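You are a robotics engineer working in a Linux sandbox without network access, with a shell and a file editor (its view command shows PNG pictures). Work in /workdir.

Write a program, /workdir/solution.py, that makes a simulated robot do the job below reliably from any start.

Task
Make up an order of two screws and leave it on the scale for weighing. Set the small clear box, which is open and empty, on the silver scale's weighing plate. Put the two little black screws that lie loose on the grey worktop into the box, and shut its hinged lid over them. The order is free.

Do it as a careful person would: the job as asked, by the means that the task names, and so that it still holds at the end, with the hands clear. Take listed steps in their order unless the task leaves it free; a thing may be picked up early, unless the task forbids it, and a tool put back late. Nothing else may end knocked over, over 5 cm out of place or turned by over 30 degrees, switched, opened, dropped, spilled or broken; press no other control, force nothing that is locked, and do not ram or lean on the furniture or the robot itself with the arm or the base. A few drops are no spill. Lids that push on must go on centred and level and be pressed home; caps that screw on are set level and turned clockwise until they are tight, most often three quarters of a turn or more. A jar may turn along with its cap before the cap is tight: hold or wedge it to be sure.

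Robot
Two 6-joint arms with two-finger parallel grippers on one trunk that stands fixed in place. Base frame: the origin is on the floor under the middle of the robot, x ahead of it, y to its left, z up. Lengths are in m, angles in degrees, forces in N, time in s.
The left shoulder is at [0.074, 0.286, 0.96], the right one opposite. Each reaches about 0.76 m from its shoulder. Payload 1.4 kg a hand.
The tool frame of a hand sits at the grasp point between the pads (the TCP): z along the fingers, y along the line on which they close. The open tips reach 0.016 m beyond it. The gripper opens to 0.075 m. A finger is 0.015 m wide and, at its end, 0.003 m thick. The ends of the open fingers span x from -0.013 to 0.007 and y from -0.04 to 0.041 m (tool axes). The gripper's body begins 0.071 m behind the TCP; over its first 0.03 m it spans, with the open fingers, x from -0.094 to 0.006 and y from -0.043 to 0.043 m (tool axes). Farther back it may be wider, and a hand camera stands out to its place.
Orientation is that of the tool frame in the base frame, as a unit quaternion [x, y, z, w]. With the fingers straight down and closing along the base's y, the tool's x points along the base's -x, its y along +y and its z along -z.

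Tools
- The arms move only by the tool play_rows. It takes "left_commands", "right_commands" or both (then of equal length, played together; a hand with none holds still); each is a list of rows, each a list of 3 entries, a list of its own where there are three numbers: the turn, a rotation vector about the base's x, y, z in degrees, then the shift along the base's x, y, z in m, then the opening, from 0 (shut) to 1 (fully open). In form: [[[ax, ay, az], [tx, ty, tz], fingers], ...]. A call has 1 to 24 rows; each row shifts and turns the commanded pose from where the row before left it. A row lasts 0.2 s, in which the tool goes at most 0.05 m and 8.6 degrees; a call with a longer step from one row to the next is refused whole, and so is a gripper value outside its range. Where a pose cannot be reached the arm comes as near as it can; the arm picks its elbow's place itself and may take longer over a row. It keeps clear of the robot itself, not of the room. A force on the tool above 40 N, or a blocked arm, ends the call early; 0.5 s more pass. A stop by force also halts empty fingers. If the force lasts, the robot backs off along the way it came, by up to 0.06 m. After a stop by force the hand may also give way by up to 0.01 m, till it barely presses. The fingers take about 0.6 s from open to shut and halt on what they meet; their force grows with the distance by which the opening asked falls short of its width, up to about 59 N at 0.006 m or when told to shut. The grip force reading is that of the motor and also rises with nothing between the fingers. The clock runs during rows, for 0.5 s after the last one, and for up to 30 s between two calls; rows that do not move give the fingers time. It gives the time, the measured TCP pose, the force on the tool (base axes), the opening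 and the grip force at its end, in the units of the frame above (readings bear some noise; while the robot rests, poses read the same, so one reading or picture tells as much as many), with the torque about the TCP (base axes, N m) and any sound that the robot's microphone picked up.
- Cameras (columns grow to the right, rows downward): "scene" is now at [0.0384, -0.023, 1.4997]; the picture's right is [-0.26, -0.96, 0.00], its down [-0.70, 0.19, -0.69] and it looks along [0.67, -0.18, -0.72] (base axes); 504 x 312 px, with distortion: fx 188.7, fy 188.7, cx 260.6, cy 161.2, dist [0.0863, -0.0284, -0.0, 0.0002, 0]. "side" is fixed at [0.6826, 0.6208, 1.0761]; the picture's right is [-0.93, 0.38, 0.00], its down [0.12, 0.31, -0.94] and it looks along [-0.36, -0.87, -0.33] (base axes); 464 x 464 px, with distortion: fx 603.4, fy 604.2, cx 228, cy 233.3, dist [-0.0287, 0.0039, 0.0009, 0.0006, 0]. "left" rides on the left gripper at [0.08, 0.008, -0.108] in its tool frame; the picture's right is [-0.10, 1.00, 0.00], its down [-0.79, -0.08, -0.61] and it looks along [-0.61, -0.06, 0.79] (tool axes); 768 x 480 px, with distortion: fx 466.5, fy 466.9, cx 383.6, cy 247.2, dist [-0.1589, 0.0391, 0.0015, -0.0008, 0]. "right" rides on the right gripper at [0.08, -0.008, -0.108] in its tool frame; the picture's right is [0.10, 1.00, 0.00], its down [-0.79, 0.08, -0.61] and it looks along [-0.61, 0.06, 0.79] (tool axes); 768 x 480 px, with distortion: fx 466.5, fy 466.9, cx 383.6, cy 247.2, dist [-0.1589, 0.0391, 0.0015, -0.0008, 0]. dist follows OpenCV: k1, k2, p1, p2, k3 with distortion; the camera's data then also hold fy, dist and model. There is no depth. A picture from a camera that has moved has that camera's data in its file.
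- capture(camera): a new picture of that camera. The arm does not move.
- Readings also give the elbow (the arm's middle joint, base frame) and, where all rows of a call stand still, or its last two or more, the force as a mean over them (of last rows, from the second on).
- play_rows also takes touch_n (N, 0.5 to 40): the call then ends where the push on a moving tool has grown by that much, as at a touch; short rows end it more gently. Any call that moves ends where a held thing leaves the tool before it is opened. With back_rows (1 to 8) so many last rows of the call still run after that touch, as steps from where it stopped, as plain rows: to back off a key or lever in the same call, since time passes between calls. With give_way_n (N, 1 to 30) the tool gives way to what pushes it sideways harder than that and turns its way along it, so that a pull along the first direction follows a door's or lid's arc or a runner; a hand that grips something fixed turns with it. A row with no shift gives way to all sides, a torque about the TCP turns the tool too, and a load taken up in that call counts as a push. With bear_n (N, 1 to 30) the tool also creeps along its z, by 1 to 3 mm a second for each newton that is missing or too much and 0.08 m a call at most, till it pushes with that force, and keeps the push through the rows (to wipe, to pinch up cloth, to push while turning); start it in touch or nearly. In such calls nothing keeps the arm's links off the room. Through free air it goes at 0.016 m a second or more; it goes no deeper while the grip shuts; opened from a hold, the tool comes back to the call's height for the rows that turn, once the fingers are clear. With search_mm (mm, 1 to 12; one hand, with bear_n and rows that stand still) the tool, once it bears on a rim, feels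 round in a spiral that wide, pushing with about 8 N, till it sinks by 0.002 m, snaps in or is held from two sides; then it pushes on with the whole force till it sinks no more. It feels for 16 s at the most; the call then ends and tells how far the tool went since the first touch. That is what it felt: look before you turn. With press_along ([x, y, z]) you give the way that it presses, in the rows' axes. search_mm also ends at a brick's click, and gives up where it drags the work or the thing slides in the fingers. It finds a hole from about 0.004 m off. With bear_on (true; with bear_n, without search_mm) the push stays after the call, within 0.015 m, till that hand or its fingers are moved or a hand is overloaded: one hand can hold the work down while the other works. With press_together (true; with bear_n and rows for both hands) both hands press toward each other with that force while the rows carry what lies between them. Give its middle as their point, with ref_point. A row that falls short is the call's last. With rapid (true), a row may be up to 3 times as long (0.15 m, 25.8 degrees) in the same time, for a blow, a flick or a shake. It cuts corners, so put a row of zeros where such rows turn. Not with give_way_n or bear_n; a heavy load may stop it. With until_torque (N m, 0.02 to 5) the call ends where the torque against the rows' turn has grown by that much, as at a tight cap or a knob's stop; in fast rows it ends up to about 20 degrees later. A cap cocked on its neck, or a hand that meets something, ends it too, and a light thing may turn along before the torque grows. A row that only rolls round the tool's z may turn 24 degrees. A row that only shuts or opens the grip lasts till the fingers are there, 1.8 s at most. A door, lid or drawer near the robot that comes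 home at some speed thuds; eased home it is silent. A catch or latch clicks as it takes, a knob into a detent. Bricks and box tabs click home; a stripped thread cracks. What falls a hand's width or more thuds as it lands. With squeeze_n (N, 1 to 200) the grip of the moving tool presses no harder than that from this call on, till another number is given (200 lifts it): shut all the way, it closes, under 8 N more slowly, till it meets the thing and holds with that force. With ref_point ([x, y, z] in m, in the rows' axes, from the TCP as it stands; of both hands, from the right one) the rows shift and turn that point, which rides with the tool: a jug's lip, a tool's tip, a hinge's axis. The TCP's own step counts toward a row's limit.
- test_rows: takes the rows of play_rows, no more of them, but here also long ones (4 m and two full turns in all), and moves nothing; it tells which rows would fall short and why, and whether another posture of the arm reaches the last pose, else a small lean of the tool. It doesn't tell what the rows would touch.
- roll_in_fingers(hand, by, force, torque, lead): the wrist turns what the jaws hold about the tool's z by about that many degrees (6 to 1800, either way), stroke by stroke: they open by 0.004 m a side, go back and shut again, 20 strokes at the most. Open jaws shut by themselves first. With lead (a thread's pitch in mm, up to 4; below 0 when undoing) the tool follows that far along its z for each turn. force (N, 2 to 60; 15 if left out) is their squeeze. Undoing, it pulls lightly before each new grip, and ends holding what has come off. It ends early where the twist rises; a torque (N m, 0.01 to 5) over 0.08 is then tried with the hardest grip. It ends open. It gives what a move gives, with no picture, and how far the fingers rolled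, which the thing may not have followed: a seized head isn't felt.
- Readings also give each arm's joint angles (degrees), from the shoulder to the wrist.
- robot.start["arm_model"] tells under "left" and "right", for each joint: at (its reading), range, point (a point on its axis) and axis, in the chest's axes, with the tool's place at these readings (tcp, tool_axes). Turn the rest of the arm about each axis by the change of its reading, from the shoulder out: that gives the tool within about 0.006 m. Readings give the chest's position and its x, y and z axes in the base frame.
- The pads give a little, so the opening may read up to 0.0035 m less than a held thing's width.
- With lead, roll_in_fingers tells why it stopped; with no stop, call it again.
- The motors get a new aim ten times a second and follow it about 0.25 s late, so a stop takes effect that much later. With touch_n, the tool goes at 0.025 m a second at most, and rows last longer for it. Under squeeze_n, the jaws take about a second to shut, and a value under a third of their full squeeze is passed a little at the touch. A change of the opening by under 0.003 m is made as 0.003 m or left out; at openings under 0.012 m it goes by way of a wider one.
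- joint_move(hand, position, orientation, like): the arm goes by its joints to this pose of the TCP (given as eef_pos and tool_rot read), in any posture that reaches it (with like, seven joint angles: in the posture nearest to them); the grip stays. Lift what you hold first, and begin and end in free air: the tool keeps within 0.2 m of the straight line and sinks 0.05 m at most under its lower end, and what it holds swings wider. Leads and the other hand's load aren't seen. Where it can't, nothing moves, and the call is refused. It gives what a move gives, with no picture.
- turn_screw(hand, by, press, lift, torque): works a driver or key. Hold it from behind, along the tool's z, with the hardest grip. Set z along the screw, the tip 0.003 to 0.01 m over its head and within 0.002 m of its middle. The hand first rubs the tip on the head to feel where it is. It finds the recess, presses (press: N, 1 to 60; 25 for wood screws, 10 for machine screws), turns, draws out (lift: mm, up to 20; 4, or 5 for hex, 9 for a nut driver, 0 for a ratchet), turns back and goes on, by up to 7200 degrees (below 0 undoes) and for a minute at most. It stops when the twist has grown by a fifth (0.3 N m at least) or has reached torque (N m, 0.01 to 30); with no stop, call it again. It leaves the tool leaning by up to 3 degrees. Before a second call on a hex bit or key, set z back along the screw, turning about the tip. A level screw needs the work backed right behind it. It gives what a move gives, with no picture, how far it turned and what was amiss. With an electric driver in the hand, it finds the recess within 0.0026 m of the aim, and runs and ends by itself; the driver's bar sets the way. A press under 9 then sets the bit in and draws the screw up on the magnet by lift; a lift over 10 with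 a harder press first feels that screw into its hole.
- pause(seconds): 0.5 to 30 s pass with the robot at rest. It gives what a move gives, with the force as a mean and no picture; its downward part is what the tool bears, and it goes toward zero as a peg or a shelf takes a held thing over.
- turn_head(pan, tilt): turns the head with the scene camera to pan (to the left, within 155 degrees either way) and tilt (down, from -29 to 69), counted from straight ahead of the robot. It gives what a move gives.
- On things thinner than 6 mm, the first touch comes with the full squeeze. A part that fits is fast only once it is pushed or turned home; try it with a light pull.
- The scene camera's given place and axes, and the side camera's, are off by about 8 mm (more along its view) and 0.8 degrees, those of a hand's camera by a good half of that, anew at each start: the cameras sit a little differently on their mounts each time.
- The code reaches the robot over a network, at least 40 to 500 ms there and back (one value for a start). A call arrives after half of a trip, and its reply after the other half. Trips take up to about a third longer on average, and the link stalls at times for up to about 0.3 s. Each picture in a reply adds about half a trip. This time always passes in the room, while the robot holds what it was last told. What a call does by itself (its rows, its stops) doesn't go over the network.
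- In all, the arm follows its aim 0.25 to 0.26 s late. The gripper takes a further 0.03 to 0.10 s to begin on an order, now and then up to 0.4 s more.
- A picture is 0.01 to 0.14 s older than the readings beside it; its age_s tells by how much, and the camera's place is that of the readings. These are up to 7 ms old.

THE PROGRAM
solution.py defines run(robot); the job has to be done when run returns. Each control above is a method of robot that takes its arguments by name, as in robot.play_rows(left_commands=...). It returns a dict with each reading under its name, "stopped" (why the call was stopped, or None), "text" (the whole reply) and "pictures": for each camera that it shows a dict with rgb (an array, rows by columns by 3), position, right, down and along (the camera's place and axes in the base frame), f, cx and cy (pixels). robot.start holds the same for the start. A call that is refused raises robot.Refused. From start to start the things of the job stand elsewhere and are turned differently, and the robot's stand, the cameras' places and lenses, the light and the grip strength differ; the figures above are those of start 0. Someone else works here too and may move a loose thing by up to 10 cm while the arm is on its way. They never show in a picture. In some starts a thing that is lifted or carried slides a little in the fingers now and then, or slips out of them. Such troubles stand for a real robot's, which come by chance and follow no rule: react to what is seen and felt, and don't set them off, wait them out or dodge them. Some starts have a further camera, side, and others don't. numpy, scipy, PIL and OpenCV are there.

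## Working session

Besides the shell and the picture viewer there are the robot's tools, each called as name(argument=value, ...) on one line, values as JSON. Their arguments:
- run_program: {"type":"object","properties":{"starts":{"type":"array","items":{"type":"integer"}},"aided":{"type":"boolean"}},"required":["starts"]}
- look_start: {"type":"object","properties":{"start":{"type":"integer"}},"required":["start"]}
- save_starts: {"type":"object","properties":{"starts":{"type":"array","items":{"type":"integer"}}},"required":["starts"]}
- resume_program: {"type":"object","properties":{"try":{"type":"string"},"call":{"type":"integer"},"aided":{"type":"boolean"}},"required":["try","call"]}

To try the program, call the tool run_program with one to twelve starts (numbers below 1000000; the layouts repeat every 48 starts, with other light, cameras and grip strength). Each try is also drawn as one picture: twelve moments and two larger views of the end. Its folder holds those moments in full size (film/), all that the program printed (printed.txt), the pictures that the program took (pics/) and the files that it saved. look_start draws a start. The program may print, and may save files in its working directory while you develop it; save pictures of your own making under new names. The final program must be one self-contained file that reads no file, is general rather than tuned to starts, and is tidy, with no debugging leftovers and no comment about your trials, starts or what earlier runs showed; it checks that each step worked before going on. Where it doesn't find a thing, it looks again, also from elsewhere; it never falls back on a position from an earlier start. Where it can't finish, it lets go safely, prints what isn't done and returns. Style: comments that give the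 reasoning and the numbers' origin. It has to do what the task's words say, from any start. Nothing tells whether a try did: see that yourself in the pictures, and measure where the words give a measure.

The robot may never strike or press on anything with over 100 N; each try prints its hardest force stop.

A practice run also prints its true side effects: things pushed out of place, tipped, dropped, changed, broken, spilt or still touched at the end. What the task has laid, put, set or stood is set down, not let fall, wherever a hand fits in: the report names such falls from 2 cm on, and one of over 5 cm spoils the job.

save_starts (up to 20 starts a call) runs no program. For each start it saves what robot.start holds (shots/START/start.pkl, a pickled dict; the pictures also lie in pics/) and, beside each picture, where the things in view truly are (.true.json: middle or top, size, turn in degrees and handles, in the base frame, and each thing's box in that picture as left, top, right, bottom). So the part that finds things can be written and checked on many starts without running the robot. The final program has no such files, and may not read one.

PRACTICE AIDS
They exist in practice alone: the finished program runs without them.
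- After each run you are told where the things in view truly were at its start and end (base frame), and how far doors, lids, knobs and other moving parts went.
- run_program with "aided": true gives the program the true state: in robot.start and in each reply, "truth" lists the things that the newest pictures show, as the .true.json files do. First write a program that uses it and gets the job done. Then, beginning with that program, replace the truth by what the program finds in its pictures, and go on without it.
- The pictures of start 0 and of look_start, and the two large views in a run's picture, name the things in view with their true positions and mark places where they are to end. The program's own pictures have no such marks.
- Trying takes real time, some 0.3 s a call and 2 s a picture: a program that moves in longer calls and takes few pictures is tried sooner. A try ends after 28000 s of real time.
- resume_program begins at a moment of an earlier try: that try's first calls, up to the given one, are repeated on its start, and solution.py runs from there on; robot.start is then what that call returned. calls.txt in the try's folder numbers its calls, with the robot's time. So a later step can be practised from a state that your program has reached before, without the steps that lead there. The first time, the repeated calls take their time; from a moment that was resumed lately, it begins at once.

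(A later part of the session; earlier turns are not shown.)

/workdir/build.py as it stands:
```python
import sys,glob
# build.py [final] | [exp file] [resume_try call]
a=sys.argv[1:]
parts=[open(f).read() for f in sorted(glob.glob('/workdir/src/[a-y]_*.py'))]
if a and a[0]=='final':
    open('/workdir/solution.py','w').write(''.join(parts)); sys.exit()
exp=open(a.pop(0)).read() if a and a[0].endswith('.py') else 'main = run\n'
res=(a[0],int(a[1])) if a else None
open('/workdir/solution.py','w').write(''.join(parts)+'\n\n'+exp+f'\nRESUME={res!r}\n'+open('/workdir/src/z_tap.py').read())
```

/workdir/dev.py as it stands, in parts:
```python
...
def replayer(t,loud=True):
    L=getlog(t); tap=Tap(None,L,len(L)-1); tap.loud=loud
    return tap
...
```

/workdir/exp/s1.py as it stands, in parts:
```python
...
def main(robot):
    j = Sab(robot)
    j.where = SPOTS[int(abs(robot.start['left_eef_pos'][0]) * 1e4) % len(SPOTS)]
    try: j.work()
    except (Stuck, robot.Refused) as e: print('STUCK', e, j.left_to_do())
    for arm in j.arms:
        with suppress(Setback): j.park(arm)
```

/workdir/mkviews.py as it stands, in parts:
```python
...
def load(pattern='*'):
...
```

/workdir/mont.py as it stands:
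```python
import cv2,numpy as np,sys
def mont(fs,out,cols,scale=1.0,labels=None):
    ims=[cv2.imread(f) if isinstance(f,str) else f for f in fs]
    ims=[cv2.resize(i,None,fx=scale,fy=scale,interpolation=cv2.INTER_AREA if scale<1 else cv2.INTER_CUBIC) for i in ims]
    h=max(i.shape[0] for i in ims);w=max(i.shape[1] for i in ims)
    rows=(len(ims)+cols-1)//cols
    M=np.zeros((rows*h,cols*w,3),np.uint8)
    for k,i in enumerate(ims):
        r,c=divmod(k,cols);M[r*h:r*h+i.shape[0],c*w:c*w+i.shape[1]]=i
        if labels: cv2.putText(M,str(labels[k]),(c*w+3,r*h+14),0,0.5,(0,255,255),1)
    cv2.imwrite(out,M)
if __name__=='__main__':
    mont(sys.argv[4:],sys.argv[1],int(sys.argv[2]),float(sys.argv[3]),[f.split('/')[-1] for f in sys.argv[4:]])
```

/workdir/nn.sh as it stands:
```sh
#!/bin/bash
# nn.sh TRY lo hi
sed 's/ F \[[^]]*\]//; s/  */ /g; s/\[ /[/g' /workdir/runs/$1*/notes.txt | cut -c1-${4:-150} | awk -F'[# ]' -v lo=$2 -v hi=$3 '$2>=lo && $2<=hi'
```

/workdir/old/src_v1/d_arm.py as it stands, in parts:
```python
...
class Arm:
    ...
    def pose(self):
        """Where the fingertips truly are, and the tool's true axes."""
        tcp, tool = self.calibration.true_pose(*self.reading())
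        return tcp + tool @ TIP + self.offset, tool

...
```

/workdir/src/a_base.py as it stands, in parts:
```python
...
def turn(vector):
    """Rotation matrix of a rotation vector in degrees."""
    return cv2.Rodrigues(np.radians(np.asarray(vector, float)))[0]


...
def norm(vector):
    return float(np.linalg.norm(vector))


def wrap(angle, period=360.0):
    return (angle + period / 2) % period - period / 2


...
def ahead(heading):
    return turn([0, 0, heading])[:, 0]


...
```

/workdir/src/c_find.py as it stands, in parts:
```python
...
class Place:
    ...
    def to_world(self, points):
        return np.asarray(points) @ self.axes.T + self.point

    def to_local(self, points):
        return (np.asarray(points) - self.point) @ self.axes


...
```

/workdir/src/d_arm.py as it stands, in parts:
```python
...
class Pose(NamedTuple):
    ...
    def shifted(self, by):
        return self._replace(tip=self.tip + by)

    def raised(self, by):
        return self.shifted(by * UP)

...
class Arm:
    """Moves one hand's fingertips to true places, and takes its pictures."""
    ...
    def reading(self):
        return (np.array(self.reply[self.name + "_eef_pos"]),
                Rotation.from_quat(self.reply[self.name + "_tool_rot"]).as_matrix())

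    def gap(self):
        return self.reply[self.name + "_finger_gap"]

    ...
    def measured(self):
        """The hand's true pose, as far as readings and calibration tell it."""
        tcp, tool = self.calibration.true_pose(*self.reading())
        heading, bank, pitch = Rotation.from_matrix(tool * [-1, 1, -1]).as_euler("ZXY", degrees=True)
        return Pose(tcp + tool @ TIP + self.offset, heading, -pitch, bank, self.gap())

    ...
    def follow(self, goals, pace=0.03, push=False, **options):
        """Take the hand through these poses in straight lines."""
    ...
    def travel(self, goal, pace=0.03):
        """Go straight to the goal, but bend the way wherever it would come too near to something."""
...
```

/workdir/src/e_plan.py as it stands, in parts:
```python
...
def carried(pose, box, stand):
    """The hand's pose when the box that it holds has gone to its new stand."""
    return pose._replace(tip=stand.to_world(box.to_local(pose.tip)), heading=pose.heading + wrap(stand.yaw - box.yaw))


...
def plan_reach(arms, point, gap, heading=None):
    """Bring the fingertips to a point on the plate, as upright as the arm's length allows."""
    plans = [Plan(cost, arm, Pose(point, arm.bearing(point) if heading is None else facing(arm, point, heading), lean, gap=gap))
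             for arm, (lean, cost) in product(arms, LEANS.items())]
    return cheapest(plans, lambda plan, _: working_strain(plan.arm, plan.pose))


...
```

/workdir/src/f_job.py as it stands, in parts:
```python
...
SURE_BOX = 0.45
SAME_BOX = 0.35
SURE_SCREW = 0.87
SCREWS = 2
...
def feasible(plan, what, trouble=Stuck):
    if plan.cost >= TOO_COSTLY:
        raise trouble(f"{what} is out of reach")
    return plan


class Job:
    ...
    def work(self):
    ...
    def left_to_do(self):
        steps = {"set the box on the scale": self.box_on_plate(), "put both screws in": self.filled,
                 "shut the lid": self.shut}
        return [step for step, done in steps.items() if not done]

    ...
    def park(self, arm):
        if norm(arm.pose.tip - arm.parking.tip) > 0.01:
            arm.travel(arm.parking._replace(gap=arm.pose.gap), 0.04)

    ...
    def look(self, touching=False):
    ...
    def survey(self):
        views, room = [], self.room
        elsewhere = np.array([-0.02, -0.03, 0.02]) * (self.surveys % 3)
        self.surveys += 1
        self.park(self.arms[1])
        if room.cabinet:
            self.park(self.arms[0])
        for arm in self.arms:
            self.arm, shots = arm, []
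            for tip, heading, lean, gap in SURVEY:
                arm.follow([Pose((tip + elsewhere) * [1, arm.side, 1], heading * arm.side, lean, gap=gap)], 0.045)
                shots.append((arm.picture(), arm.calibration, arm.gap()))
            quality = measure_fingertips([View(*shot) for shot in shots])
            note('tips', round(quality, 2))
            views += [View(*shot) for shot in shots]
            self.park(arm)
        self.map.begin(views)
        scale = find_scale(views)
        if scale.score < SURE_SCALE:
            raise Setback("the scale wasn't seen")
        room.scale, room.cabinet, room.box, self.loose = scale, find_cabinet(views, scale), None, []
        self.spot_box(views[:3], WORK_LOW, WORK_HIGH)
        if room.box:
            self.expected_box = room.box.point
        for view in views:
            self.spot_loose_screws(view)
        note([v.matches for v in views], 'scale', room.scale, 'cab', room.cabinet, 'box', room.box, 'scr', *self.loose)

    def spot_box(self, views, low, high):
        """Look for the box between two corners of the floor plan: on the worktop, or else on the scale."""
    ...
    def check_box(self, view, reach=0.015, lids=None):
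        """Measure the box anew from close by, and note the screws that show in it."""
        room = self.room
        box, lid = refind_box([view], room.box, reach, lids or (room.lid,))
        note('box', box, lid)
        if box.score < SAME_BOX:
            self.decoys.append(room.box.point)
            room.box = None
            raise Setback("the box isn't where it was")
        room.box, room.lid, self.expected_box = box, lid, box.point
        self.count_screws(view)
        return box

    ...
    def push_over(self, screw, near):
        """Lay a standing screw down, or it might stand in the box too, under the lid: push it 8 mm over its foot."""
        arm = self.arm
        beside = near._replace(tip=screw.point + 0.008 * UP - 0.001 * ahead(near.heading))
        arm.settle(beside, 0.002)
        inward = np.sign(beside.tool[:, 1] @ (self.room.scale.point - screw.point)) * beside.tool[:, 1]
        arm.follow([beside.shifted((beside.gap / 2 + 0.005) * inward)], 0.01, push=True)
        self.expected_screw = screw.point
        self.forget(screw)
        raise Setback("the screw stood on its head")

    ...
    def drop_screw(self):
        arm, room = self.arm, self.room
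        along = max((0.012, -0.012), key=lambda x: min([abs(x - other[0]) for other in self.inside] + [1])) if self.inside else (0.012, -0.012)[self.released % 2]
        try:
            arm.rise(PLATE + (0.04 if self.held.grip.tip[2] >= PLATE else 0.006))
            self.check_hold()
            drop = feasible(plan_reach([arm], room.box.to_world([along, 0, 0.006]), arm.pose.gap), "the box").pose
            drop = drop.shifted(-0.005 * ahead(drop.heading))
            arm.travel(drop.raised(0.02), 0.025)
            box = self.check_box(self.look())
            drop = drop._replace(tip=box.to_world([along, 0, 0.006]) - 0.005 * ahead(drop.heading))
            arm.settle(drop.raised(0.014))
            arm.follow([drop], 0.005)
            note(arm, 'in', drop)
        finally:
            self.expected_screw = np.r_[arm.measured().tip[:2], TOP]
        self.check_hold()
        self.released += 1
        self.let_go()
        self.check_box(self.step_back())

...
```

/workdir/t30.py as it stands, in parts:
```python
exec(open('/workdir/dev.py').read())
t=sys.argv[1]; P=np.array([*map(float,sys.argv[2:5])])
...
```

```bash
cd /workdir && cat dev.py; grep -E "^#[0-9]+ box \(.*; 0\.([0-2][0-9]|3[0-9])\)" runs/04*/notes.txt -A1 | cut -c1-200
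```

```text
import pickle,sys,time,glob,os
from mont import mont
for f in sorted(glob.glob('/workdir/src/[a-y]_*.py')): exec(compile(open(f).read(),f,'exec'))
_run=globals().get('run')
RESUME=None
exec(open('/workdir/src/z_tap.py').read())
np.set_printoptions(precision=2,suppress=True,linewidth=220)
def getlog(t): return pickle.load(open(sorted(glob.glob(f'/workdir/runs/{t}*'))[0]+'/log.pkl','rb'))
def replayer(t,loud=True):
    L=getlog(t); tap=Tap(None,L,len(L)-1); tap.loud=loud
    return tap
def ortho(V,z,xr,yr,res,grid=0.02):
    X,Y=np.meshgrid(np.arange(*xr,res),np.arange(*yr,res)); P=np.dstack([X,Y,np.full_like(X,z)]).astype(np.float32)
    acc=0;w=0
    for v in V:
        uv=v.project(P); m=cv2.remap(v.free,uv,None,0).astype(float)[...,None]
        acc=acc+m*cv2.remap(v.rgb[...,::-1].copy(),uv,None,cv2.INTER_CUBIC); w=w+m
    im=(255*(acc/np.maximum(w,1)/255)**0.7).astype(np.uint8)
    if grid:
        for x in np.arange(np.ceil(xr[0]/grid)*grid,xr[1]-res,grid):
            for y in np.arange(np.ceil(yr[0]/grid)*grid,yr[1]-res,grid):
                cv2.circle(im,(int(round((x-xr[0])/res)),int(round((y-yr[0])/res))),1,(0,0,255) if abs(x*10-round(x*10))<1e-6 or abs(y*10-round(y*10))<1e-6 else (0,255,0),-1)
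    return im
def overlay(v,P,size=400,span=0.06,c=None,gamma=0.7,dots=True):
    X=P.mean(0) if c is None else c; m=v.project(X); w=span*v.focal/np.linalg.norm(X-v.place); k=size/2/w
    A=np.array([[k,0,size/2-k*m[0]],[0,k,size/2-k*m[1]]])
    im=cv2.warpAffine((255*(v.rgb[...,::-1]/255.)**gamma).astype(np.uint8),A,(size,size),flags=cv2.INTER_CUBIC)
    if dots:
        for p in v.project(P): cv2.circle(im,tuple(np.round(A@np.r_[p,1]).astype(int)),1,(0,0,255),-1)
    return im
def finger_points(v):
    place,axes=v.calibration.mount()
    share=np.linspace(0,1,4)[:,None,None]
    pts=(FINGER[:-1]+share*np.diff(FINGER,axis=0)).reshape(-1,3)
    pts=np.concatenate([(pts+[0,v.gap/2,0])*[1,s,1] for s in(-1,1)])
    return ((pts-place)@axes)@v.axes.T+v.place
def pic(L,k,cam=None,gamma=0.7):
    p=L[k][2]['pictures']; p=p[cam or list(p)[0]]
    return (255*(p['rgb'][...,::-1]/255.)**gamma).astype(np.uint8)
runs/040_start127/notes.txt:#21 box (0.5595,-0.1012,-1.4; 0.25) 150.0 
runs/040_start127/notes.txt-#21 SETBACK the box isn't where it was 
--
runs/042_start53/notes.txt:#17 box (0.6058,-0.1225,141.9; 0.19) 150.0 
runs/042_start53/notes.txt-#17 SETBACK the box isn't where it was 
--
runs/042_start53/notes.txt:#25 box (0.6453,0.2511,-178.7; 0.19) 150.0 
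runs/042_start53/notes.txt-#25 SETBACK the box isn't where it was 
--
runs/042_start53/notes.txt:#40 box (0.6222,0.2476,-179.9; 0.21) 150.0 
runs/042_start53/notes.txt-#40 SETBACK the box isn't where it was 
--
runs/042_start53/notes.txt:#55 box (0.6474,0.2515,-179.0; 0.17) 150.0 
runs/042_start53/notes.txt-#55 SETBACK the box isn't where it was 
--
runs/042_start53/notes.txt:#70 box (0.6272,0.2503,-177.9; 0.19) 150.0 
runs/042_start53/notes.txt-#70 SETBACK the box isn't where it was 
--
runs/042_start53/notes.txt:#85 box (0.6308,0.2507,-177.1; 0.18) 150.0 
runs/042_start53/notes.txt-#85 SETBACK the box isn't where it was 
--
runs/042_start53/notes.txt:#100 box (0.6371,0.2506,-178.8; 0.20) 150.0 
runs/042_start53/notes.txt-#100 SETBACK the box isn't where it was 
--
runs/042_start53/notes.txt:#115 box (0.6224,0.2500,-178.8; 0.22) 150.0 
runs/042_start53/notes.txt-#115 SETBACK the box isn't where it was 
--
runs/042_start53/notes.txt:#130 box (0.6479,0.2505,-179.0; 0.19) 150.0 
runs/042_start53/notes.txt-#130 SETBACK the box isn't where it was 
--
runs/042_start53/notes.txt:#145 box (0.6470,0.2509,-179.5; 0.17) 150.0 
runs/042_start53/notes.txt-#145 SETBACK the box isn't where it was 
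--
runs/042_start53/notes.txt:#160 box (0.6225,0.2504,-179.4; 0.24) 150.0 
runs/042_start53/notes.txt-#160 SETBACK the box isn't where it was 
--
runs/042_start53/notes.txt:#175 box (0.6313,0.2504,-178.2; 0.18) 150.0 
runs/042_start53/notes.txt-#175 SETBACK the box isn't where it was 
--
runs/042_start53/notes.txt:#190 box (0.6446,0.2513,-178.8; 0.16) 150.0 
runs/042_start53/notes.txt-#190 SETBACK the box isn't where it was 
--
runs/042_start53/notes.txt:#205 box (0.6428,0.2508,-178.9; 0.17) 150.0 
runs/042_start53/notes.txt-#205 SETBACK the box isn't where it was 
--
runs/042_start53/notes.txt:#220 box (0.6322,0.2506,-177.6; 0.17) 150.0 
runs/042_start53/notes.txt-#220 SETBACK the box isn't where it was 
--
runs/042_start59/notes.txt:#17 box (0.5043,-0.1187,-82.3; 0.17) 150.0 
runs/042_start59/notes.txt-#17 SETBACK the box isn't where it was 
--
runs/043_start65/notes.txt:#17 box (0.5714,-0.1526,-166.2; 0.09) 150.0 
runs/043_start65/notes.txt-#17 SETBACK the box isn't where it was 
--
runs/043_start70/notes.txt:#17 box (0.4396,-0.0359,-90.2; 0.05) 150.0 
runs/043_start70/notes.txt-#17 SETBACK the box isn't where it was 
--
runs/043_start74/notes.txt:#17 box (0.6025,-0.2000,-82.4; 0.14) 150.0 
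runs/043_start74/notes.txt-#17 SETBACK the box isn't where it was 
--
runs/047_start28/notes.txt:#19 box (0.5484,-0.1578,-143.2; 0.11) 150.0 
runs/047_start28/notes.txt-#19 SETBACK the box isn't where it was box [0.628, -0.2, 0.785] y-126 t0 | scr [0.519, -0.181, 0.783] y102 | scr [0.446, 0.187, 0.783] y-18 | lid 150.0
--
runs/047_start35/notes.txt:#84 box (0.5128,-0.0207,-124.2; 0.13) 150.0 
runs/047_start35/notes.txt-#84 SETBACK the box isn't where it was box [0.529, -0.032, 0.816] y-124 t83 | scr [0.579, -0.046, 0.801] y110 | scr [0.521, -0.048, 0.804] y-140 | lid 96.9
--
runs/047_start35/notes.txt:#117 box (0.5476,-0.0486,48.8; 0.10) 150.0 
runs/047_start35/notes.txt-#117 SETBACK the box isn't where it was box [0.536, -0.033, 0.816] y-127 t83 | scr [0.523, -0.056, 0.839] y19 | scr [0.53, -0.047, 0.804] y-128 | lid 96.3
--
runs/048_start29/notes.txt:#17 box (0.6089,-0.0515,-3.1; 0.12) 150.0 
runs/048_start29/notes.txt-#17 SETBACK the box isn't where it was box [0.612, -0.152, 0.786] y4 t0 | scr [0.453, -0.207, 0.783] y-19 | scr [0.47, 0.215, 0.783] y-47 | lid 150.0
--
runs/048_start34/notes.txt:#433 box (0.5839,-0.0353,23.0; 0.34) 150.0 
runs/048_start34/notes.txt-#433 SETBACK the box isn't where it was box [0.577, -0.025, 0.803] y30 t0 | scr [0.595, -0.015, 0.804] y-74 | scr [0.571, -0.011, 0.834] y155 | lid 150.0
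--
runs/048_start34/notes.txt:#449 box (0.4388,0.0178,-86.1; 0.12) 150.0 
runs/048_start34/notes.txt-#449 SETBACK the box isn't where it was box [0.566, -0.003, 0.817] y30 t93 | scr [0.585, 0.009, 0.808] y24 | scr [0.587, 0.084, 0.8] y-172 | lid 86.7
--
runs/048_start47/notes.txt:#17 box (0.4440,-0.1405,-178.8; 0.07) 150.0 
runs/048_start47/notes.txt-#17 SETBACK the box isn't where it was box [0.496, -0.1, 0.785] y147 t0 | scr [0.328, -0.082, 0.783] y85 | scr [0.402, 0.217, 0.783] y-40 | lid 150.0
--
runs/048_start47/notes.txt:#63 box (0.4844,0.1343,138.5; 0.21) 150.0 
runs/048_start47/notes.txt-#63 SETBACK the box isn't where it was box [0.513, 0.146, 0.809] y138 t20 | scr [0.47, 0.117, 0.821] y135 | scr [0.517, 0.092, 0.801] y-114 | lid 150.0
--
runs/049_start38/notes.txt:#17 box (0.5084,-0.2297,163.6; 0.06) 150.0 
runs/049_start38/notes.txt-#17 SETBACK the box isn't where it was box [0.44, -0.212, 0.785] y-146 t0 | scr [0.47, 0.167, 0.783] y137 | lid 150.0
--
runs/049_start44/notes.txt:#84 box (0.5271,0.0294,-149.6; 0.30) 150.0 
runs/049_start44/notes.txt-#84 SETBACK the box isn't where it was box [0.536, 0.043, 0.803] y-148 t0 | scr [0.339, -0.236, 0.783] y168 | scr [0.526, 0.038, 0.823] y-110 | lid 150.0
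--
runs/049_start44/notes.txt:#114 box (0.5306,0.0266,-149.8; 0.34) 150.0 
runs/049_start44/notes.txt-#114 SETBACK the box isn't where it was box [0.536, 0.043, 0.803] y-148 t0 | scr [0.339, -0.236, 0.783] y168 | scr [0.526, 0.037, 0.825] y-113 | lid 150.0
--
runs/049_start44/notes.txt:#144 box (0.5310,0.0268,-149.8; 0.39) 150.0 
runs/049_start44/notes.txt-#144 inside 
--
runs/049_start44/notes.txt:#151 box (0.5310,0.0267,-150.2; 0.36) 150.0 
runs/049_start44/notes.txt-#151 inside (0.5232,0.0118,-125.0; 0.73) 
```

```bash
cd /workdir && for d in runs/04* runs/03*; do g=$(grep -h " upright " $d/notes.txt 2>/dev/null | sed 's/.*gap //' | tr '\n' ';'); f=$(grep -h "click" -A1 $d/notes.txt 2>/dev/null| grep -o "fold 0\.[0-9]*" | head -1); [ -n "$g" ] && echo -n "$(basename $d | sed s/_start/s/) $g $f | "; done; echo
```

```text
040s103 0.038 0.0 ; fold 0.028 | 040s127 0.0401 0.0 ; fold 0.028 | 040s137 0.0391 0.0 ; fold 0.028 | 042s49 0.0394 0.0 ; fold 0.028 | 042s52 0.0392 0.2 ; fold 0.028 | 042s54 0.0386 0.1 ; fold 0.028 | 042s58 0.039 0.1 ; fold 0.028 | 042s59 0.0393 0.1 ; fold 0.028 | 042s61 0.0392 0.1 ; fold 0.028 | 042s62 0.04 0.0 ; fold 0.028 | 042s63 0.0389 0.0 ; fold 0.028 | 042s64 0.0387 0.0 ; fold 0.028 | 043s53 0.0395 0.0 ; fold 0.028 | 043s65 0.0658 6.5 ; fold 0.028 | 043s67 0.0392 0.0 ; fold 0.028 | 043s68 0.0663 2.1 ;  | 043s70 0.0393 0.0 ; fold 0.036 | 043s71 0.0389 0.1 ; fold 0.028 | 043s72 0.0394 0.0 ; fold 0.028 | 043s73 0.0386 0.1 ; fold 0.028 | 043s75 0.0392 0.0 ; fold 0.028 | 047s28 0.038 0.1 ; fold 0.028 | 047s32 0.039 0.0 ; fold 0.028 | 047s36 0.0407 0.1 ; fold 0.028 | 047s40 0.0389 0.0 ; fold 0.028 | 048s29 0.0387 0.0 ; fold 0.028 | 048s35 0.0381 0.2 ; fold 0.028 | 048s36 0.0382 0.0 ; fold 0.028 | 048s47 0.0388 0.0 ; fold 0.028 | 049s30 0.04 0.3 ; fold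 0.028 | 049s33 0.0663 1.9 ;  | 049s34 0.0406 0.0 ; fold 0.028 | 049s38 0.0403 0.0 ; fold 0.028 | 049s44 0.0391 0.1 ; fold 0.028 | 049s46 0.038 0.1 ; fold 0.028 | 037s66 0.039 0.0 ; fold 0.028 | 037s79 0.0391 0.0 ; fold 0.028 | 
```

```bash
cd /workdir && cat > t32.py <<'E'
exec(open('/workdir/dev.py').read())
# where the hand is in box axes at every call of the drop
tap=replayer(sys.argv[1],False); lo,hi=int(sys.argv[2]),int(sys.argv[3])
j=Job(tap)
op=Arm.play
def play(self,rows,**o):
    try: op(self,rows,**o)
    finally:
        k=len(tap.log)-1
        if lo<=k<=hi and j.room.box:
            m=self.measured(); print(k,j.room.box.to_local(m.tip)*1000,'h',round(wrap(m.heading-j.room.box.yaw,180)),'l',round(m.lean),'b',round(m.bank,1),self.gap())
Arm.play=play
try: j.work()
except (EOFError,AssertionError) as e: print('end',e)
E
cat > /tmp/x.py <<'E'
E
echo ok
```

```text
ok
```

```bash
cd /workdir && grep -h -E "^#[0-9]+ in " runs/04[2-9]*/notes.txt | sed 's/^#[0-9]* in *//; s/ gap.*//; s/  */ /g' | tr '\n' '|' | cut -c1-3500; echo; cat > t33.py <<'E'
exec(open('/workdir/dev.py').read())
src=open('/workdir/exp/s1.py').read(); exec(src)
tap=replayer('049_start44',False); lo,hi=226,238
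op=Arm.play
def play(self,rows,**o):
    try: op(self,rows,**o)
    finally:
        k=len(tap.log)-1
        if lo<=k<=hi and self.room.box:
            m=self.measured(); print(k,self.room.box.to_local(m.tip)*1000,'h',round(wrap(m.heading-self.room.box.yaw,180)),'l',round(m.lean),'b',round(m.bank,1),self.gap(),self.offset*1000)
Arm.play=play
try: main(tap)
except (EOFError,AssertionError) as e: print('end',e)
E
time python3 t33.py
```

```text
[0.3 0. 2.9] F [0.7, -0.1, 0.9]|[ 0.7 -0.7 0.1] F [0.2, 0.7, 3.0]|[-1.3 0.9 -0.9] F [0.4, 0.0, 2.7]|[-0.4 -0.2 -0.3] F [0.7, -0.4, 1.6]|[-2.3 0.1 -0.5] F [-2.8, -1.9, 2.4]|[-2. 2.7 -0.8] F [-0.4, 0.8, 3.0]|[ 0.7 1.7 -0.1] F [-6.2, 1.8, 2.0]|[-0.1 -0.8 -0.6] F [0.4, 0.1, 2.3]|[ 0.2 -1.6 0.9] F [-0.7, 0.9, 2.1]|[0.8 0.5 1.6] F [1.6, 1.2, 2.6]|[ 0.4 -0. 0.3] F [1.0, -0.8, 2.0]|[ 1.3 -0.3 -0.2] F [-11.9, -7.9, 0.6]|[-2.4 1.1 -1.3] F [-3.8, 2.6, 2.4]|[ 1.7 1.3 -2. ] F [1.3, -0.1, 3.9]|[ 1.9 -0.7 1.1] F [-2.4, -2.2, 1.6]|[-1.3 0.1 0.3] F [0.6, -0.9, 2.1]|[-0.7 -0.2 0. ] F [2.8, -1.2, 2.1]|[-1.3 -0.1 -0.8] F [0.6, 0.4, 2.3]|[ 0.2 -0.7 -0.5] F [-4.9, -4.8, 2.2]|[ 0.6 -1.6 -0.4] F [6.6, 5.2, 2.3]|[-3. -0.1 -0.7] F [-1.7, 1.2, 2.9]|[ 0.7 -1.4 1.1] F [2.4, 1.1, 1.1]|[-0.3 -0.8 0.3] F [0.7, -0.1, 2.1]|[ 0.3 -0.1 -0.1] F [2.4, 0.6, 1.8]|[ 1.9 2.1 -0.3] F [1.2, -1.6, 3.7]|[ 0. -2. 0.7] F [0.7, 0.6, 2.1]|[ 0.2 -0.2 1.5] F [0.6, 0.1, 1.8]|[ 0.2 -0.5 0.2] F [2.6, -1.7, 1.1]|[-0.9 -1.1 0.3] F [2.1, 2.6, 2.1]|[-0.1 0.2 0.4] F [0.1, 0.2, 2.3]|[-2.1 0. 0.8] F [3.4, -0.9, 3.1]|[ 2. -1.6 -0.5] F [-3.6, -1.7, 1.9]|[0.4 1.3 3.5] F [-0.8, -0.5, 1.9]|[-1.1 0.3 0.3] F [-1.2, -0.2, 2.8]|[ 1.9 -0.9 4.2] F [0.7, 0.2, 2.1]|[-0.6 1.3 -1.1] F [-3.0, 0.8, 2.0]|[-1.1 -0.6 1. ] F [-0.2, 0.2, 2.4]|[-0.4 -0.3 -0.8] F [-7.1, -4.2, 1.5]|[ 0.3 -0.4 4. ] F [3.0, -2.4, 0.8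]|[ 1.2 -1.4 1.5] F [-0.8, -0.3, 1.6]|[ 0. -0.4 -0.6] F [0.3, 0.1, 2.2]|[ 0. -0.1 1.4] F [-2.2, 0.2, 0.2]|[1. 0.7 1.5] F [0.5, 0.3, 3.0]|[-2.1 1.7 -0.6] F [-6.9, 3.9, 2.0]|[-1.2 0.3 -1.2] F [-3.3, -2.9, 1.3]|[-1. 0.1 -0.3] F [7.2, -2.8, 2.2]|[ 0.3 -1.8 2.1] F [-0.4, 0.3, 1.1]|[-0.4 0.5 -0.3] F [1.0, -1.3, 1.7]|[-0.7 0.5 -1. ] F [-0.6, -2.4, 2.1]|[ 0.5 -1.3 0.1] F [4.2, 1.5, 0.3]|[-0.2 1.1 1.2] F [0.1, -0.4, 2.6]|[-0.7 -0.1 1.7] F [1.2, -0.1, 2.5]|[-1.6 -1. -0.5] F [-7.5, 3.8, 2.3]|[ 1.1 -0.4 0.7] F [6.3, 2.8, 2.1]|[-1.8 -0.8 -2.6] F [-3.0, -1.7, 0.6]|[ 0. -0.5 0.5] F [3.4, -1.7, 0.8]|[-0.3 -1.7 -1. ] F [-3.4, -1.7, 2.7]|[ 0.8 -1. -0.2] F [0.5, 0.0, 2.2]|[-2. -0.5 -1.5] F [-2.0, 1.0, 2.6]|[ 0.9 1. -1. ] F [0.0, -0.3, 1.7]|[-0.2 -0.8 0.4] F [2.2, -1.1, 1.5]|[-1.9 -0.1 -0.7] F [0.7, -0.2, 2.6]|[0.1 0.7 2.1] F [0.4, 1.2, 2.1]|[ 0.2 -0.1 -0.1] F [0.2, -0.1, 1.6]|[ 3. -1.8 8.3] F [9.3, -6.0, 0.2]|[-0.6 -0.3 -1.3] F [0.2, 0.7, 1.5]|[0.2 0.1 0.7] F [4.7, -0.2, 2.9]|

aim [ 0. 60.  8.] fell [[5.0, 78.0, 3.0]]
226 [319.96 139.68 -16.18] h 45 l 5 b 0.6 0.0105 [0. 0. 0.]
227 [321.75 139.11   6.32] h 45 l 5 b 0.7 0.0105 [0. 0. 0.]
228 [-8.42 -1.63 23.16] h 5 l 28 b 0.6 0.0105 [0. 0. 0.]
231 [-6.49  0.34 19.14] h 5 l 28 b 0.1 0.0105 [-1.7  -1.49 -0.78]
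232 [-10.82  -0.12   5.43] h 5 l 29 b 0.1 0.0075 [-1.7  -1.49 -0.78]
233 [-9.64 -0.33  6.23] h 5 l 29 b 0.2 0.0126 [-1.7  -1.49 -0.78]
234 [-8.5  -0.02 45.18] h 5 l 29 b 0.2 0.0126 [-1.7  -1.49 -0.78]
236 [29.2  14.9  36.51] h 0 l 33 b 0.2 0.0751 [-1.7  -1.49 -0.78]
real	1m22.081s
user	1m20.457s
sys	0m1.086s
```

```bash
cd /workdir && python3 - <<'E'
p='src/f_job.py'; s=open(p).read()
s=s.replace("""        if box.score < SAME_BOX:
""","""        stayed = norm(box.point - room.box.point) < 0.005 and abs(wrap(box.yaw - room.box.yaw)) < 8
        if box.score < (SAME_BOX if stayed else MOVED_BOX):
""").replace("SAME_BOX = 0.35\n","MOVED_BOX = 0.35\nSAME_BOX = 0.26\n")
open(p,'w').write(s)
E
./nn.sh 048_start34 84 125 200; cat runs/048_start34/printed.txt | head; python3 - <<'E'
import pickle
L=pickle.load(open('/workdir/runs/048_start34/log.pkl','rb'))
for k in range(88,106):
    tr=L[k][2].get('truth') or []
    print(k,L[k][0],[(t['centre'],t.get('tilt'),t['yaw']) for t in tr if t['name']=='motor screw' and t['yaw'] not in (-70,-115)])
E
```

```text
#84 look r 212 [-0.3 -2.5 0.8] box [0.581, 0.024, 0.803] y32 t0 | scr [0.599, 0.031, 0.804] y-72 | scr [0.604, 0.081, 0.803] y-112 | lid 150.0
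#84 box (0.5815,0.0095,30.5; 0.72) 150.0 
#84 inside (0.5989,0.0154,-85.0; 0.80) 
#89 look r 145 [-0.9 -1.3 0. ] box [0.581, 0.024, 0.803] y32 t0 | scr [0.599, 0.031, 0.804] y-72 | scr [0.604, 0.081, 0.803] y-112 | lid 150.0
#89 box (0.5818,0.0095,30.6; 0.71) 150.0 
#89 inside 
#91 down [1. 1. 1.3] gap 0.0195 0.0 
#92 shut [0.4 0.5 1.1] gap 0.0016 50.2 
#95 look r 187 [-1.7 -0.2 -1.1] box [0.578, -0.006, 0.82] y30 t0 | scr [0.596, 0.001, 0.82] y-73 | scr [0.604, 0.081, 0.803] y-112 | lid 150.0
#95 over pan [-0.1 -0.4 15.3] gap 0.0016 50.2 
#96 down [0.6 0.1 -2.7] gap 0.0016 49.6 
#100 look r 286 [-2.3 0.6 -1. ] box [0.579, -0.006, 0.803] y30 t0 | scr [0.597, 0.002, 0.804] y-73 | scr [0.604, 0.081, 0.803] y-112 | lid 150.0
#100 box (0.5786,-0.0195,28.6; 0.70) 150.0 
#100 inside (0.5970,-0.0136,-85.0; 0.77) 
#100 screw (0.6102,0.0658,-15.0; 0.91) <10.8 left [606. 67. 798.] h-15 l34 b0 False> <10.8 left [606. 67. 798.] h-15 l34 b0 False> local [68.7 59.8 0. ] 
#103 look l 248 [-0.4 0.1 0.4] box [0.579, -0.006, 0.803] y30 t0 | scr [0.597, 0.002, 0.804] y-73 | scr [0.604, 0.081, 0.803] y-112 | lid 150.0
#103 seen (0.6116,0.0652,160.0; 0.71) 
#105 hop [2.5 -0.3 1.8] 
#106 hop [2.7 -0.2 2. ] 
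#107 hop [-0.9 0.2 1.9] 
#108 hop [0.1 0.2 1.9] 
#109 look l 159 [-1.3 -1.9 0.6] box [0.579, -0.006, 0.803] y30 t0 | scr [0.597, 0.002, 0.804] y-73 | scr [0.604, 0.081, 0.803] y-112 | lid 150.0
#109 miss [-0.1 -2. 2.1] 
#110 shut [-1.6 -3.6 2.1] gap 0.0032 0.2 
#110 SETBACK the screw isn't gripped as meant box [0.579, -0.006, 0.803] y30 t0 | scr [0.597, 0.002, 0.804] y-73 | scr [0.604, 0.081, 0.803] y-112 | lid 150.0
#112 screw (0.6116,0.0652,160.0; 0.71) <7.8 left [615. 64. 798.] h-20 l34 b0 False> <7.8 left [615. 64. 798.] h-20 l34 b0 False> local [69.6 58.6 0. ] 
#114 look l 226 [-0.7 -0.2 0.2] box [0.579, -0.006, 0.803] y30 t0 | scr [0.597, 0.002, 0.804] y-73 | scr [0.604, 0.081, 0.803] y-112 | lid 150.0
#114 seen (0.6105,0.0649,160.0; 0.71) 
#116 hop [2.2 -2.6 1.7] 
#117 hop [1.3 1. 1.7] 
#118 hop [1.2 -0.2 1.3] 
#119 hop [0.3 0.4 1.7] 
#120 look l 157 [-0.8 -1.1 0.5] box [0.579, -0.006, 0.803] y30 t0 | scr [0.597, 0.002, 0.804] y-73 | scr [0.604, 0.081, 0.803] y-112 | lid 150.0
#120 miss [0.5 -0.5 2.1] 
#121 shut [1.3 -2.3 1.9] gap 0.0045 0.4 
#121 SETBACK the screw isn't gripped as meant box [0.579, -0.006, 0.803] y30 t0 | scr [0.597, 0.002, 0.804] y-73 | scr [0.604, 0.081, 0.803] y-112 | lid 150.0
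#31 the screw lies otherwise than it seemed
aim [40. 30.  8.] fell [[51.0, 36.0, 5.0]]
#51 sabotage
#55 the screw lies otherwise than it seemed
#59 the screw lies otherwise than it seemed
#110 the screw isn't gripped as meant
#121 the screw isn't gripped as meant
#137 the screw isn't gripped as meant
#153 the screw isn't gripped as meant
#170 the screw isn't gripped as meant
88 play_rows [([0.599, 0.031, 0.804], 118, -72.0), ([0.604, 0.081, 0.803], 99, -112.0)]
89 capture [([0.599, 0.031, 0.804], 118, -72.0), ([0.604, 0.081, 0.803], 99, -112.0)]
90 play_rows [([0.599, 0.032, 0.804], 118, -72.0), ([0.604, 0.081, 0.803], 99, -112.0)]
91 play_rows [([0.599, 0.032, 0.804], 118, -72.0), ([0.604, 0.081, 0.803], 99, -112.0)]
92 play_rows [([0.599, 0.031, 0.804], 118, -73.0), ([0.604, 0.081, 0.803], 99, -112.0)]
93 play_rows [([0.6, 0.031, 0.818], 118, -73.0), ([0.604, 0.081, 0.803], 99, -112.0)]
94 play_rows [([0.596, 0.001, 0.82], 118, -73.0), ([0.604, 0.081, 0.803], 99, -112.0)]
95 capture [([0.596, 0.001, 0.82], 118, -73.0), ([0.604, 0.081, 0.803], 99, -112.0)]
96 play_rows [([0.597, 0.002, 0.804], 118, -73.0), ([0.604, 0.081, 0.803], 99, -112.0)]
97 play_rows [([0.597, 0.002, 0.804], 118, -73.0), ([0.604, 0.081, 0.803], 99, -112.0)]
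98 play_rows [([0.597, 0.002, 0.804], 118, -73.0), ([0.604, 0.081, 0.803], 99, -112.0)]
99 play_rows [([0.597, 0.002, 0.804], 118, -73.0), ([0.604, 0.081, 0.803], 99, -112.0)]
100 capture [([0.597, 0.002, 0.804], 118, -73.0), ([0.604, 0.081, 0.803], 99, -112.0)]
101 play_rows [([0.597, 0.002, 0.804], 118, -73.0), ([0.604, 0.081, 0.803], 99, -112.0)]
102 play_rows [([0.597, 0.002, 0.804], 118, -73.0), ([0.604, 0.081, 0.803], 99, -112.0)]
103 capture [([0.597, 0.002, 0.804], 118, -73.0), ([0.604, 0.081, 0.803], 99, -112.0)]
104 play_rows [([0.597, 0.002, 0.804], 118, -73.0), ([0.604, 0.081, 0.803], 99, -112.0)]
105 play_rows [([0.597, 0.002, 0.804], 118, -73.0), ([0.604, 0.081, 0.803], 98, -112.0)]
```

```bash
cd /workdir && cat > exp/p1.py <<'E'
def main(tap):
    old = pickle.load(open('/workdir/runs/048_start34/log.pkl', 'rb'))
    now = tap.robot.start
    tap.start = old[0][2]
    j = Job(tap)
    for arm in j.arms:
        tcp, tool = arm.aim
        for name, kw, reply in old[1:101]:
            for rot, sh, g in kw.get(arm.name + '_commands', []):
                tcp, tool = tcp + sh, turn(rot) @ tool
            if reply.get('stopped') and kw.get(arm.name + '_commands'): print('stopped', reply['stopped'])
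        arm.reply = now; arm.aim = tcp, tool; arm.pose = arm.measured()
        print(arm.name, (tcp - arm.reading()[0]) * 1000)
    j.arms[0].follow([j.arms[0].parking], 0.03)
    j.lifted, j.released = 2, 1
    try: j.work()
    except (Stuck, tap.Refused) as e: print('STUCK', e, j.left_to_do())
    for arm in j.arms:
        with suppress(Setback): j.park(arm)
E
python3 build.py exp/p1.py
```

```text
(no output)
```

resume_program(try="048_start34", call=100, aided=true)

```text
start 34: the program ran to its end; ended at 413 s after 115 calls; force stops 0; side effects: none; picture: runs/050_start34/film.png
truly, at the start (base frame, m): clear screw box middle [0.551, -0.144, 0.785], turned 35.0 degrees; kitchen scale pan top [0.578, 0.022, 0.798], turned -90.0 degrees; motor screw middle [0.426, -0.166, 0.783], turned 15.0 degrees; screw box top [0.551, -0.144, 0.784], turned 35.0 degrees; motor screw middle [0.625, 0.195, 0.783], turned 84.0 degrees; screw box lid middle [0.533, -0.118, 0.8], turned to 150.0 degrees (shut 0.0, open 150.0); kitchen scale tare button middle [0.474, -0.033, 0.799], slid to -0.0 (shut 0.0, open 0.002); kitchen scale middle [0.56, 0.022, 0.789], turned -90.0 degrees; top drawer middle [0.611, 0.06, 0.668], slid to 0.0 (shut 0.0, open 0.365)
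truly, at the end (base frame, m): clear screw box middle [0.571, 0.011, 0.803], turned 30.0 degrees; kitchen scale pan top [0.578, 0.022, 0.798], turned -90.0 degrees; motor screw middle [0.591, 0.014, 0.804], turned -73.0 degrees; screw box top [0.571, 0.011, 0.802], turned 30.0 degrees; motor screw middle [0.552, 0.006, 0.805], turned -96.0 degrees; screw box lid middle [0.571, 0.011, 0.81], turned to -0.0 degrees (shut 0.0, open 150.0); kitchen scale tare button middle [0.474, -0.033, 0.799], slid to -0.0 (shut 0.0, open 0.002); bench brush middle [0.35, 0.64, 0.764], turned -80.0 degrees; kitchen scale middle [0.56, 0.022, 0.789], turned -90.0 degrees; cell tester middle [0.5, 0.62, 0.765], turned -99.0 degrees
truly, parts that move: screw box lid turns from 0 (shut) to 150 (open) degrees: 150 at the start, 0 to 150 on the way, -0 at the end; kitchen scale tare button slides from 0 (shut) to 2 (open) mm: -0 at the start, -0 to -0 on the way, -0 at the end; top drawer slides from 0 (shut) to 365 (open) mm: 0 at the start, 0 to 0 on the way, 0 at the end; middle right parts cabinet drawer slides from 0 (shut) to 125 (open) mm: 0 at the start, 0 to 0 on the way, 0 at the end; top right parts cabinet drawer slides from 0 (shut) to 125 (open) mm: 0 at the start, 0 to 0 on the way, 0 at the end; bottom right parts cabinet drawer slides from 0 (shut) to 125 (open) mm: 0 at the start, 0 to 0 on the way, 0 at the end; middle third parts cabinet drawer slides from 0 (shut) to 125 (open) mm: 0 at the start, 0 to 0 on the way, 0 at the end; top third parts cabinet drawer slides from 0 (shut) to 125 (open) mm: 0 at the start, 0 to 0 on the way, 0 at the end
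right [ 1.  -0.9  8.1]
left [-2.8  0.2  1.2]
#41 the screw stood on its head
#52 the screw stood on its head
```

```bash
cd /workdir && ./nn.sh 050_start34 15 90 210 | grep -v spot_box; python3 - <<'E'
import pickle
L=pickle.load(open('/workdir/runs/050_start34/log.pkl','rb'))
last=None
for k in range(30,100):
    tr=L[k][2].get('truth') or []
    x=[(t['centre'],t.get('tilt'),t['yaw']) for t in tr if t['name']=='motor screw' and t['yaw'] not in (-70,-115)]
    if x!=last: print(k,L[k][0],x)
    last=x
E
```

```text
#15 tips 0.88 
#16 [373, 275, 583, 621, 522, 824] scale (0.5595,0.0077,-1.5; 0.56) cab (0.7431,-0.0195,-1.8; 0.00) box (0.5780,-0.0211,29.5; 0.75) scr 
#18 look r 164 [-0.1 -0.8 -0.7] box [0.579, -0.006, 0.803] y30 t0 | scr [0.597, 0.002, 0.804] y-73 | scr [0.604, 0.081, 0.803] y-112 | lid 150.0
#18 box (0.5775,-0.0205,28.3; 0.58) 150.0 
#18 inside (0.5956,-0.0145,-80.0; 0.91) 
#20 look r 276 [-1.1 1.1 0.5] box [0.579, -0.006, 0.803] y30 t0 | scr [0.597, 0.002, 0.804] y-73 | scr [0.604, 0.081, 0.803] y-112 | lid 150.0
#20 inside 
#22 look r 182 [-1.1 1.3 -0.6] box [0.579, -0.006, 0.803] y30 t0 | scr [0.597, 0.002, 0.804] y-73 | scr [0.604, 0.081, 0.803] y-112 | lid 150.0
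#22 inside (0.5943,-0.0168,-80.0; 0.90) 
#24 look r 200 [-0.2 0.7 -0.3] box [0.579, -0.006, 0.803] y30 t0 | scr [0.597, 0.002, 0.804] y-73 | scr [0.604, 0.081, 0.803] y-112 | lid 150.0
#24 inside 
#26 look r 0 [0. 0. 0.] box [0.579, -0.006, 0.803] y30 t0 | scr [0.597, 0.002, 0.804] y-73 | lid 150.0
#26 inside 
#28 look r 258 [0.9 -0.4 -0. ] box [0.579, -0.006, 0.803] y30 t0 | scr [0.597, 0.002, 0.804] y-73 | lid 150.0
#28 inside 
#31 look l 120 [1.4 1.4 -0.4] box [0.579, -0.006, 0.803] y30 t0 | scr [0.597, 0.002, 0.804] y-73 | scr [0.604, 0.081, 0.803] y-112 | lid 150.0
#31 inside (0.5945,-0.0147,-70.0; 0.90) 
#34 look r 573 [-0.3 -1. 0.4] box [0.579, -0.006, 0.803] y30 t0 | scr [0.597, 0.002, 0.804] y-73 | scr [0.604, 0.081, 0.803] y-112 | lid 150.0
#34 inside 
#37 look l 296 [1. 1.2 0.4] box [0.579, -0.006, 0.803] y30 t0 | scr [0.597, 0.002, 0.804] y-73 | scr [0.604, 0.081, 0.803] y-112 | lid 150.0
#37 inside (0.5946,-0.0148,-70.0; 0.86) 
#37 screw (0.6059,0.0653,0.0; 0.96) <3.8 left [605. 66. 798.] h-23 l34 b0 True> <3.8 left [605. 66. 798.] h-23 l34 b0 True> local [65.6 62.1 0. ] 
#39 look l 152 [-1.4 -0.3 1.5] box [0.579, -0.006, 0.803] y30 t0 | scr [0.597, 0.002, 0.804] y-73 | scr [0.604, 0.081, 0.803] y-112 | lid 150.0
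#39 seen (0.6056,0.0652,0.0; 0.87) 
#41 SETBACK the screw stood on its head box [0.579, -0.006, 0.803] y30 t0 | scr [0.597, 0.002, 0.804] y-73 | scr [0.604, 0.081, 0.803] y-112 | lid 150.0
#45 look r 247 [0.3 -1. -0.5] box [0.579, -0.006, 0.803] y30 t0 | scr [0.597, 0.002, 0.804] y-73 | scr [0.604, 0.081, 0.803] y-112 | lid 150.0
#45 box (0.5780,-0.0207,28.4; 0.61) 150.0 
#45 inside (0.5958,-0.0147,-85.0; 0.90) 
#48 look l 408 [0.9 0.7 2.2] box [0.579, -0.006, 0.803] y30 t0 | scr [0.597, 0.002, 0.804] y-73 | scr [0.604, 0.081, 0.803] y-112 | lid 150.0
#48 inside (0.5949,-0.0140,-80.0; 0.84) 
#48 screw (0.6083,0.0634,-25.0; 0.88) <10.8 left [604. 65. 798.] h-25 l34 b0 False> <8.9 right [609. 65. 798.] h55 l45 b0 True> local [66.7 59.7 0. ] 
#50 look l 234 [0. 1.8 0.6] box [0.579, -0.006, 0.803] y30 t0 | scr [0.597, 0.002, 0.804] y-73 | scr [0.604, 0.081, 0.803] y-112 | lid 150.0
#50 seen (0.6057,0.0651,0.0; 0.86) 
#52 SETBACK the screw stood on its head box [0.579, -0.006, 0.803] y30 t0 | scr [0.597, 0.002, 0.804] y-73 | scr [0.6, 0.072, 0.8] y-114 | lid 150.0
#56 look r 253 [-0.2 -0.6 -0.2] box [0.579, -0.006, 0.803] y30 t0 | scr [0.597, 0.002, 0.804] y-73 | scr [0.6, 0.072, 0.8] y-114 | lid 150.0
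#56 box (0.5780,-0.0208,28.6; 0.64) 150.0 
#56 inside (0.5956,-0.0148,-85.0; 0.89) 
#59 look l 389 [0.5 0.1 1.3] box [0.579, -0.006, 0.803] y30 t0 | scr [0.597, 0.002, 0.804] y-73 | scr [0.6, 0.072, 0.8] y-114 | lid 150.0
#59 inside (0.5950,-0.0140,-80.0; 0.85) 
#63 look r 403 [-1. -0.8 -0.7] box [0.579, -0.006, 0.803] y30 t0 | scr [0.597, 0.002, 0.804] y-73 | scr [0.6, 0.072, 0.8] y-114 | lid 150.0
#63 inside (0.5953,-0.0149,-80.0; 0.92) 
#63 screw (0.5995,0.0540,-115.0; 0.95) <5.0 left [600. 54. 798.] h-20 l40 b0 True> <3.8 left [599. 54. 798.] h-25 l34 b0 True> local [54.7 55.3 0. ] 
#67 look l 261 [-0.9 1.4 1.4] box [0.579, -0.006, 0.803] y30 t0 | scr [0.597, 0.002, 0.804] y-73 | scr [0.6, 0.072, 0.8] y-114 | lid 150.0
#67 seen (0.5990,0.0560,70.0; 0.74) 
#69 hop [2.2 0.2 2.5] 
#70 hop [2.2 -2.2 2.4] 
#71 hop [2.3 0.6 2.6] 
#72 hop [-0.1 -1. 2.6] 
#73 look l 183 [-1.3 0.5 1. ] box [0.579, -0.006, 0.803] y30 t0 | scr [0.597, 0.002, 0.804] y-73 | scr [0.6, 0.072, 0.8] y-114 | lid 150.0
#73 miss [-1.3 -1.2 2.2] 
#74 hop [2.5 1.3 2.6] 
#75 hop [2.8 -2. 2.1] 
#76 hop [1. 1.6 2.3] 
#77 hop [0.5 -2.3 2. ] 
#78 look l 180 [-1. 1.5 1.2] box [0.579, -0.006, 0.803] y30 t0 | scr [0.597, 0.002, 0.804] y-73 | scr [0.6, 0.072, 0.8] y-114 | lid 150.0
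#78 miss [1. -0. 2.1] 
#79 hop [2. -0.7 2.4] 
#80 hop [3.7 1.2 2.1] 
#81 hop [1.2 -1. 2.5] 
#82 hop [1. 1.6 2.2] 
#83 hop [0.7 -2.2 2.2] 
#84 look l 183 [-0.7 1.6 1. ] box [0.579, -0.006, 0.803] y30 t0 | scr [0.597, 0.002, 0.804] y-73 | scr [0.6, 0.072, 0.8] y-114 | lid 150.0
#84 miss [0.6 -3.6 2.1] 
#85 pinch [598.9 51.6 800.2] gap 0.0106 6.3 
#85 shut [-0.1 -4. 2.2] gap 0.0106 6.3 
#88 look l 221 [-0.2 1.5 0.1] box [0.579, -0.006, 0.803] y30 t0 | scr [0.597, 0.002, 0.804] y-73 | scr [0.564, -0.007, 0.818] y-124 | lid 150.0
#88 box (0.5770,-0.0213,29.3; 0.58) 150.0 
#88 inside (0.5959,-0.0149,-80.0; 0.81) 
30 play_rows [([0.597, 0.002, 0.804], 118, -73.0)]
31 capture [([0.597, 0.002, 0.804], 118, -73.0), ([0.604, 0.081, 0.803], 99, -112.0)]
52 play_rows [([0.597, 0.002, 0.804], 118, -73.0), ([0.6, 0.072, 0.8], 163, -114.0)]
85 play_rows [([0.597, 0.002, 0.804], 118, -73.0), ([0.599, 0.068, 0.8], 166, -111.0)]
86 play_rows [([0.597, 0.002, 0.804], 118, -73.0), ([0.6, 0.067, 0.838], 166, -111.0)]
87 play_rows [([0.597, 0.002, 0.804], 118, -73.0), ([0.564, -0.007, 0.818], 166, -124.0)]
89 play_rows [([0.597, 0.002, 0.804], 118, -73.0), ([0.565, -0.009, 0.816], 166, -124.0)]
90 play_rows [([0.597, 0.002, 0.804], 118, -73.0), ([0.565, -0.01, 0.817], 166, -124.0)]
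91 play_rows [([0.597, 0.002, 0.804], 118, -73.0), ([0.565, -0.011, 0.805], 166, -124.0)]
92 play_rows [([0.598, 0.001, 0.804], 118, -73.0), ([0.567, -0.012, 0.804], 163, -123.0)]
```

```bash
cd /workdir && sed -i 's/screw.point + 0.008 \* UP - 0.001 \* ahead(near.heading)/screw.point + 0.006 * UP - 0.001 * ahead(near.heading)/; s/push it 8 mm over its foot/push it 6 mm over its foot/' src/f_job.py && python3 - <<'E'
p='/workdir/src/f_job.py'; s=open(p).read()
s=s.replace("""            drop = feasible(plan_reach([arm], room.box.to_world([along, 0, 0.006]), arm.pose.gap), "the box").pose
            drop = drop.shifted(-0.005 * ahead(drop.heading))
            arm.travel(drop.raised(0.02), 0.025)
            box = self.check_box(self.look())
            drop = drop._replace(tip=box.to_world([along, 0, 0.006]) - 0.005 * ahead(drop.heading))
""","""            box = room.box
            drop = feasible(plan_reach([arm], box.to_world([along, 0, 0.006]), arm.pose.gap), "the box").pose
            drop = drop.shifted(-0.005 * ahead(drop.heading))
            arm.travel(drop.raised(0.02), 0.025)
            drop = carried(drop, box, self.check_box(self.look()))
""")
open(p,'w').write(s)
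E
python3 build.py
```

```text
(no output)
```

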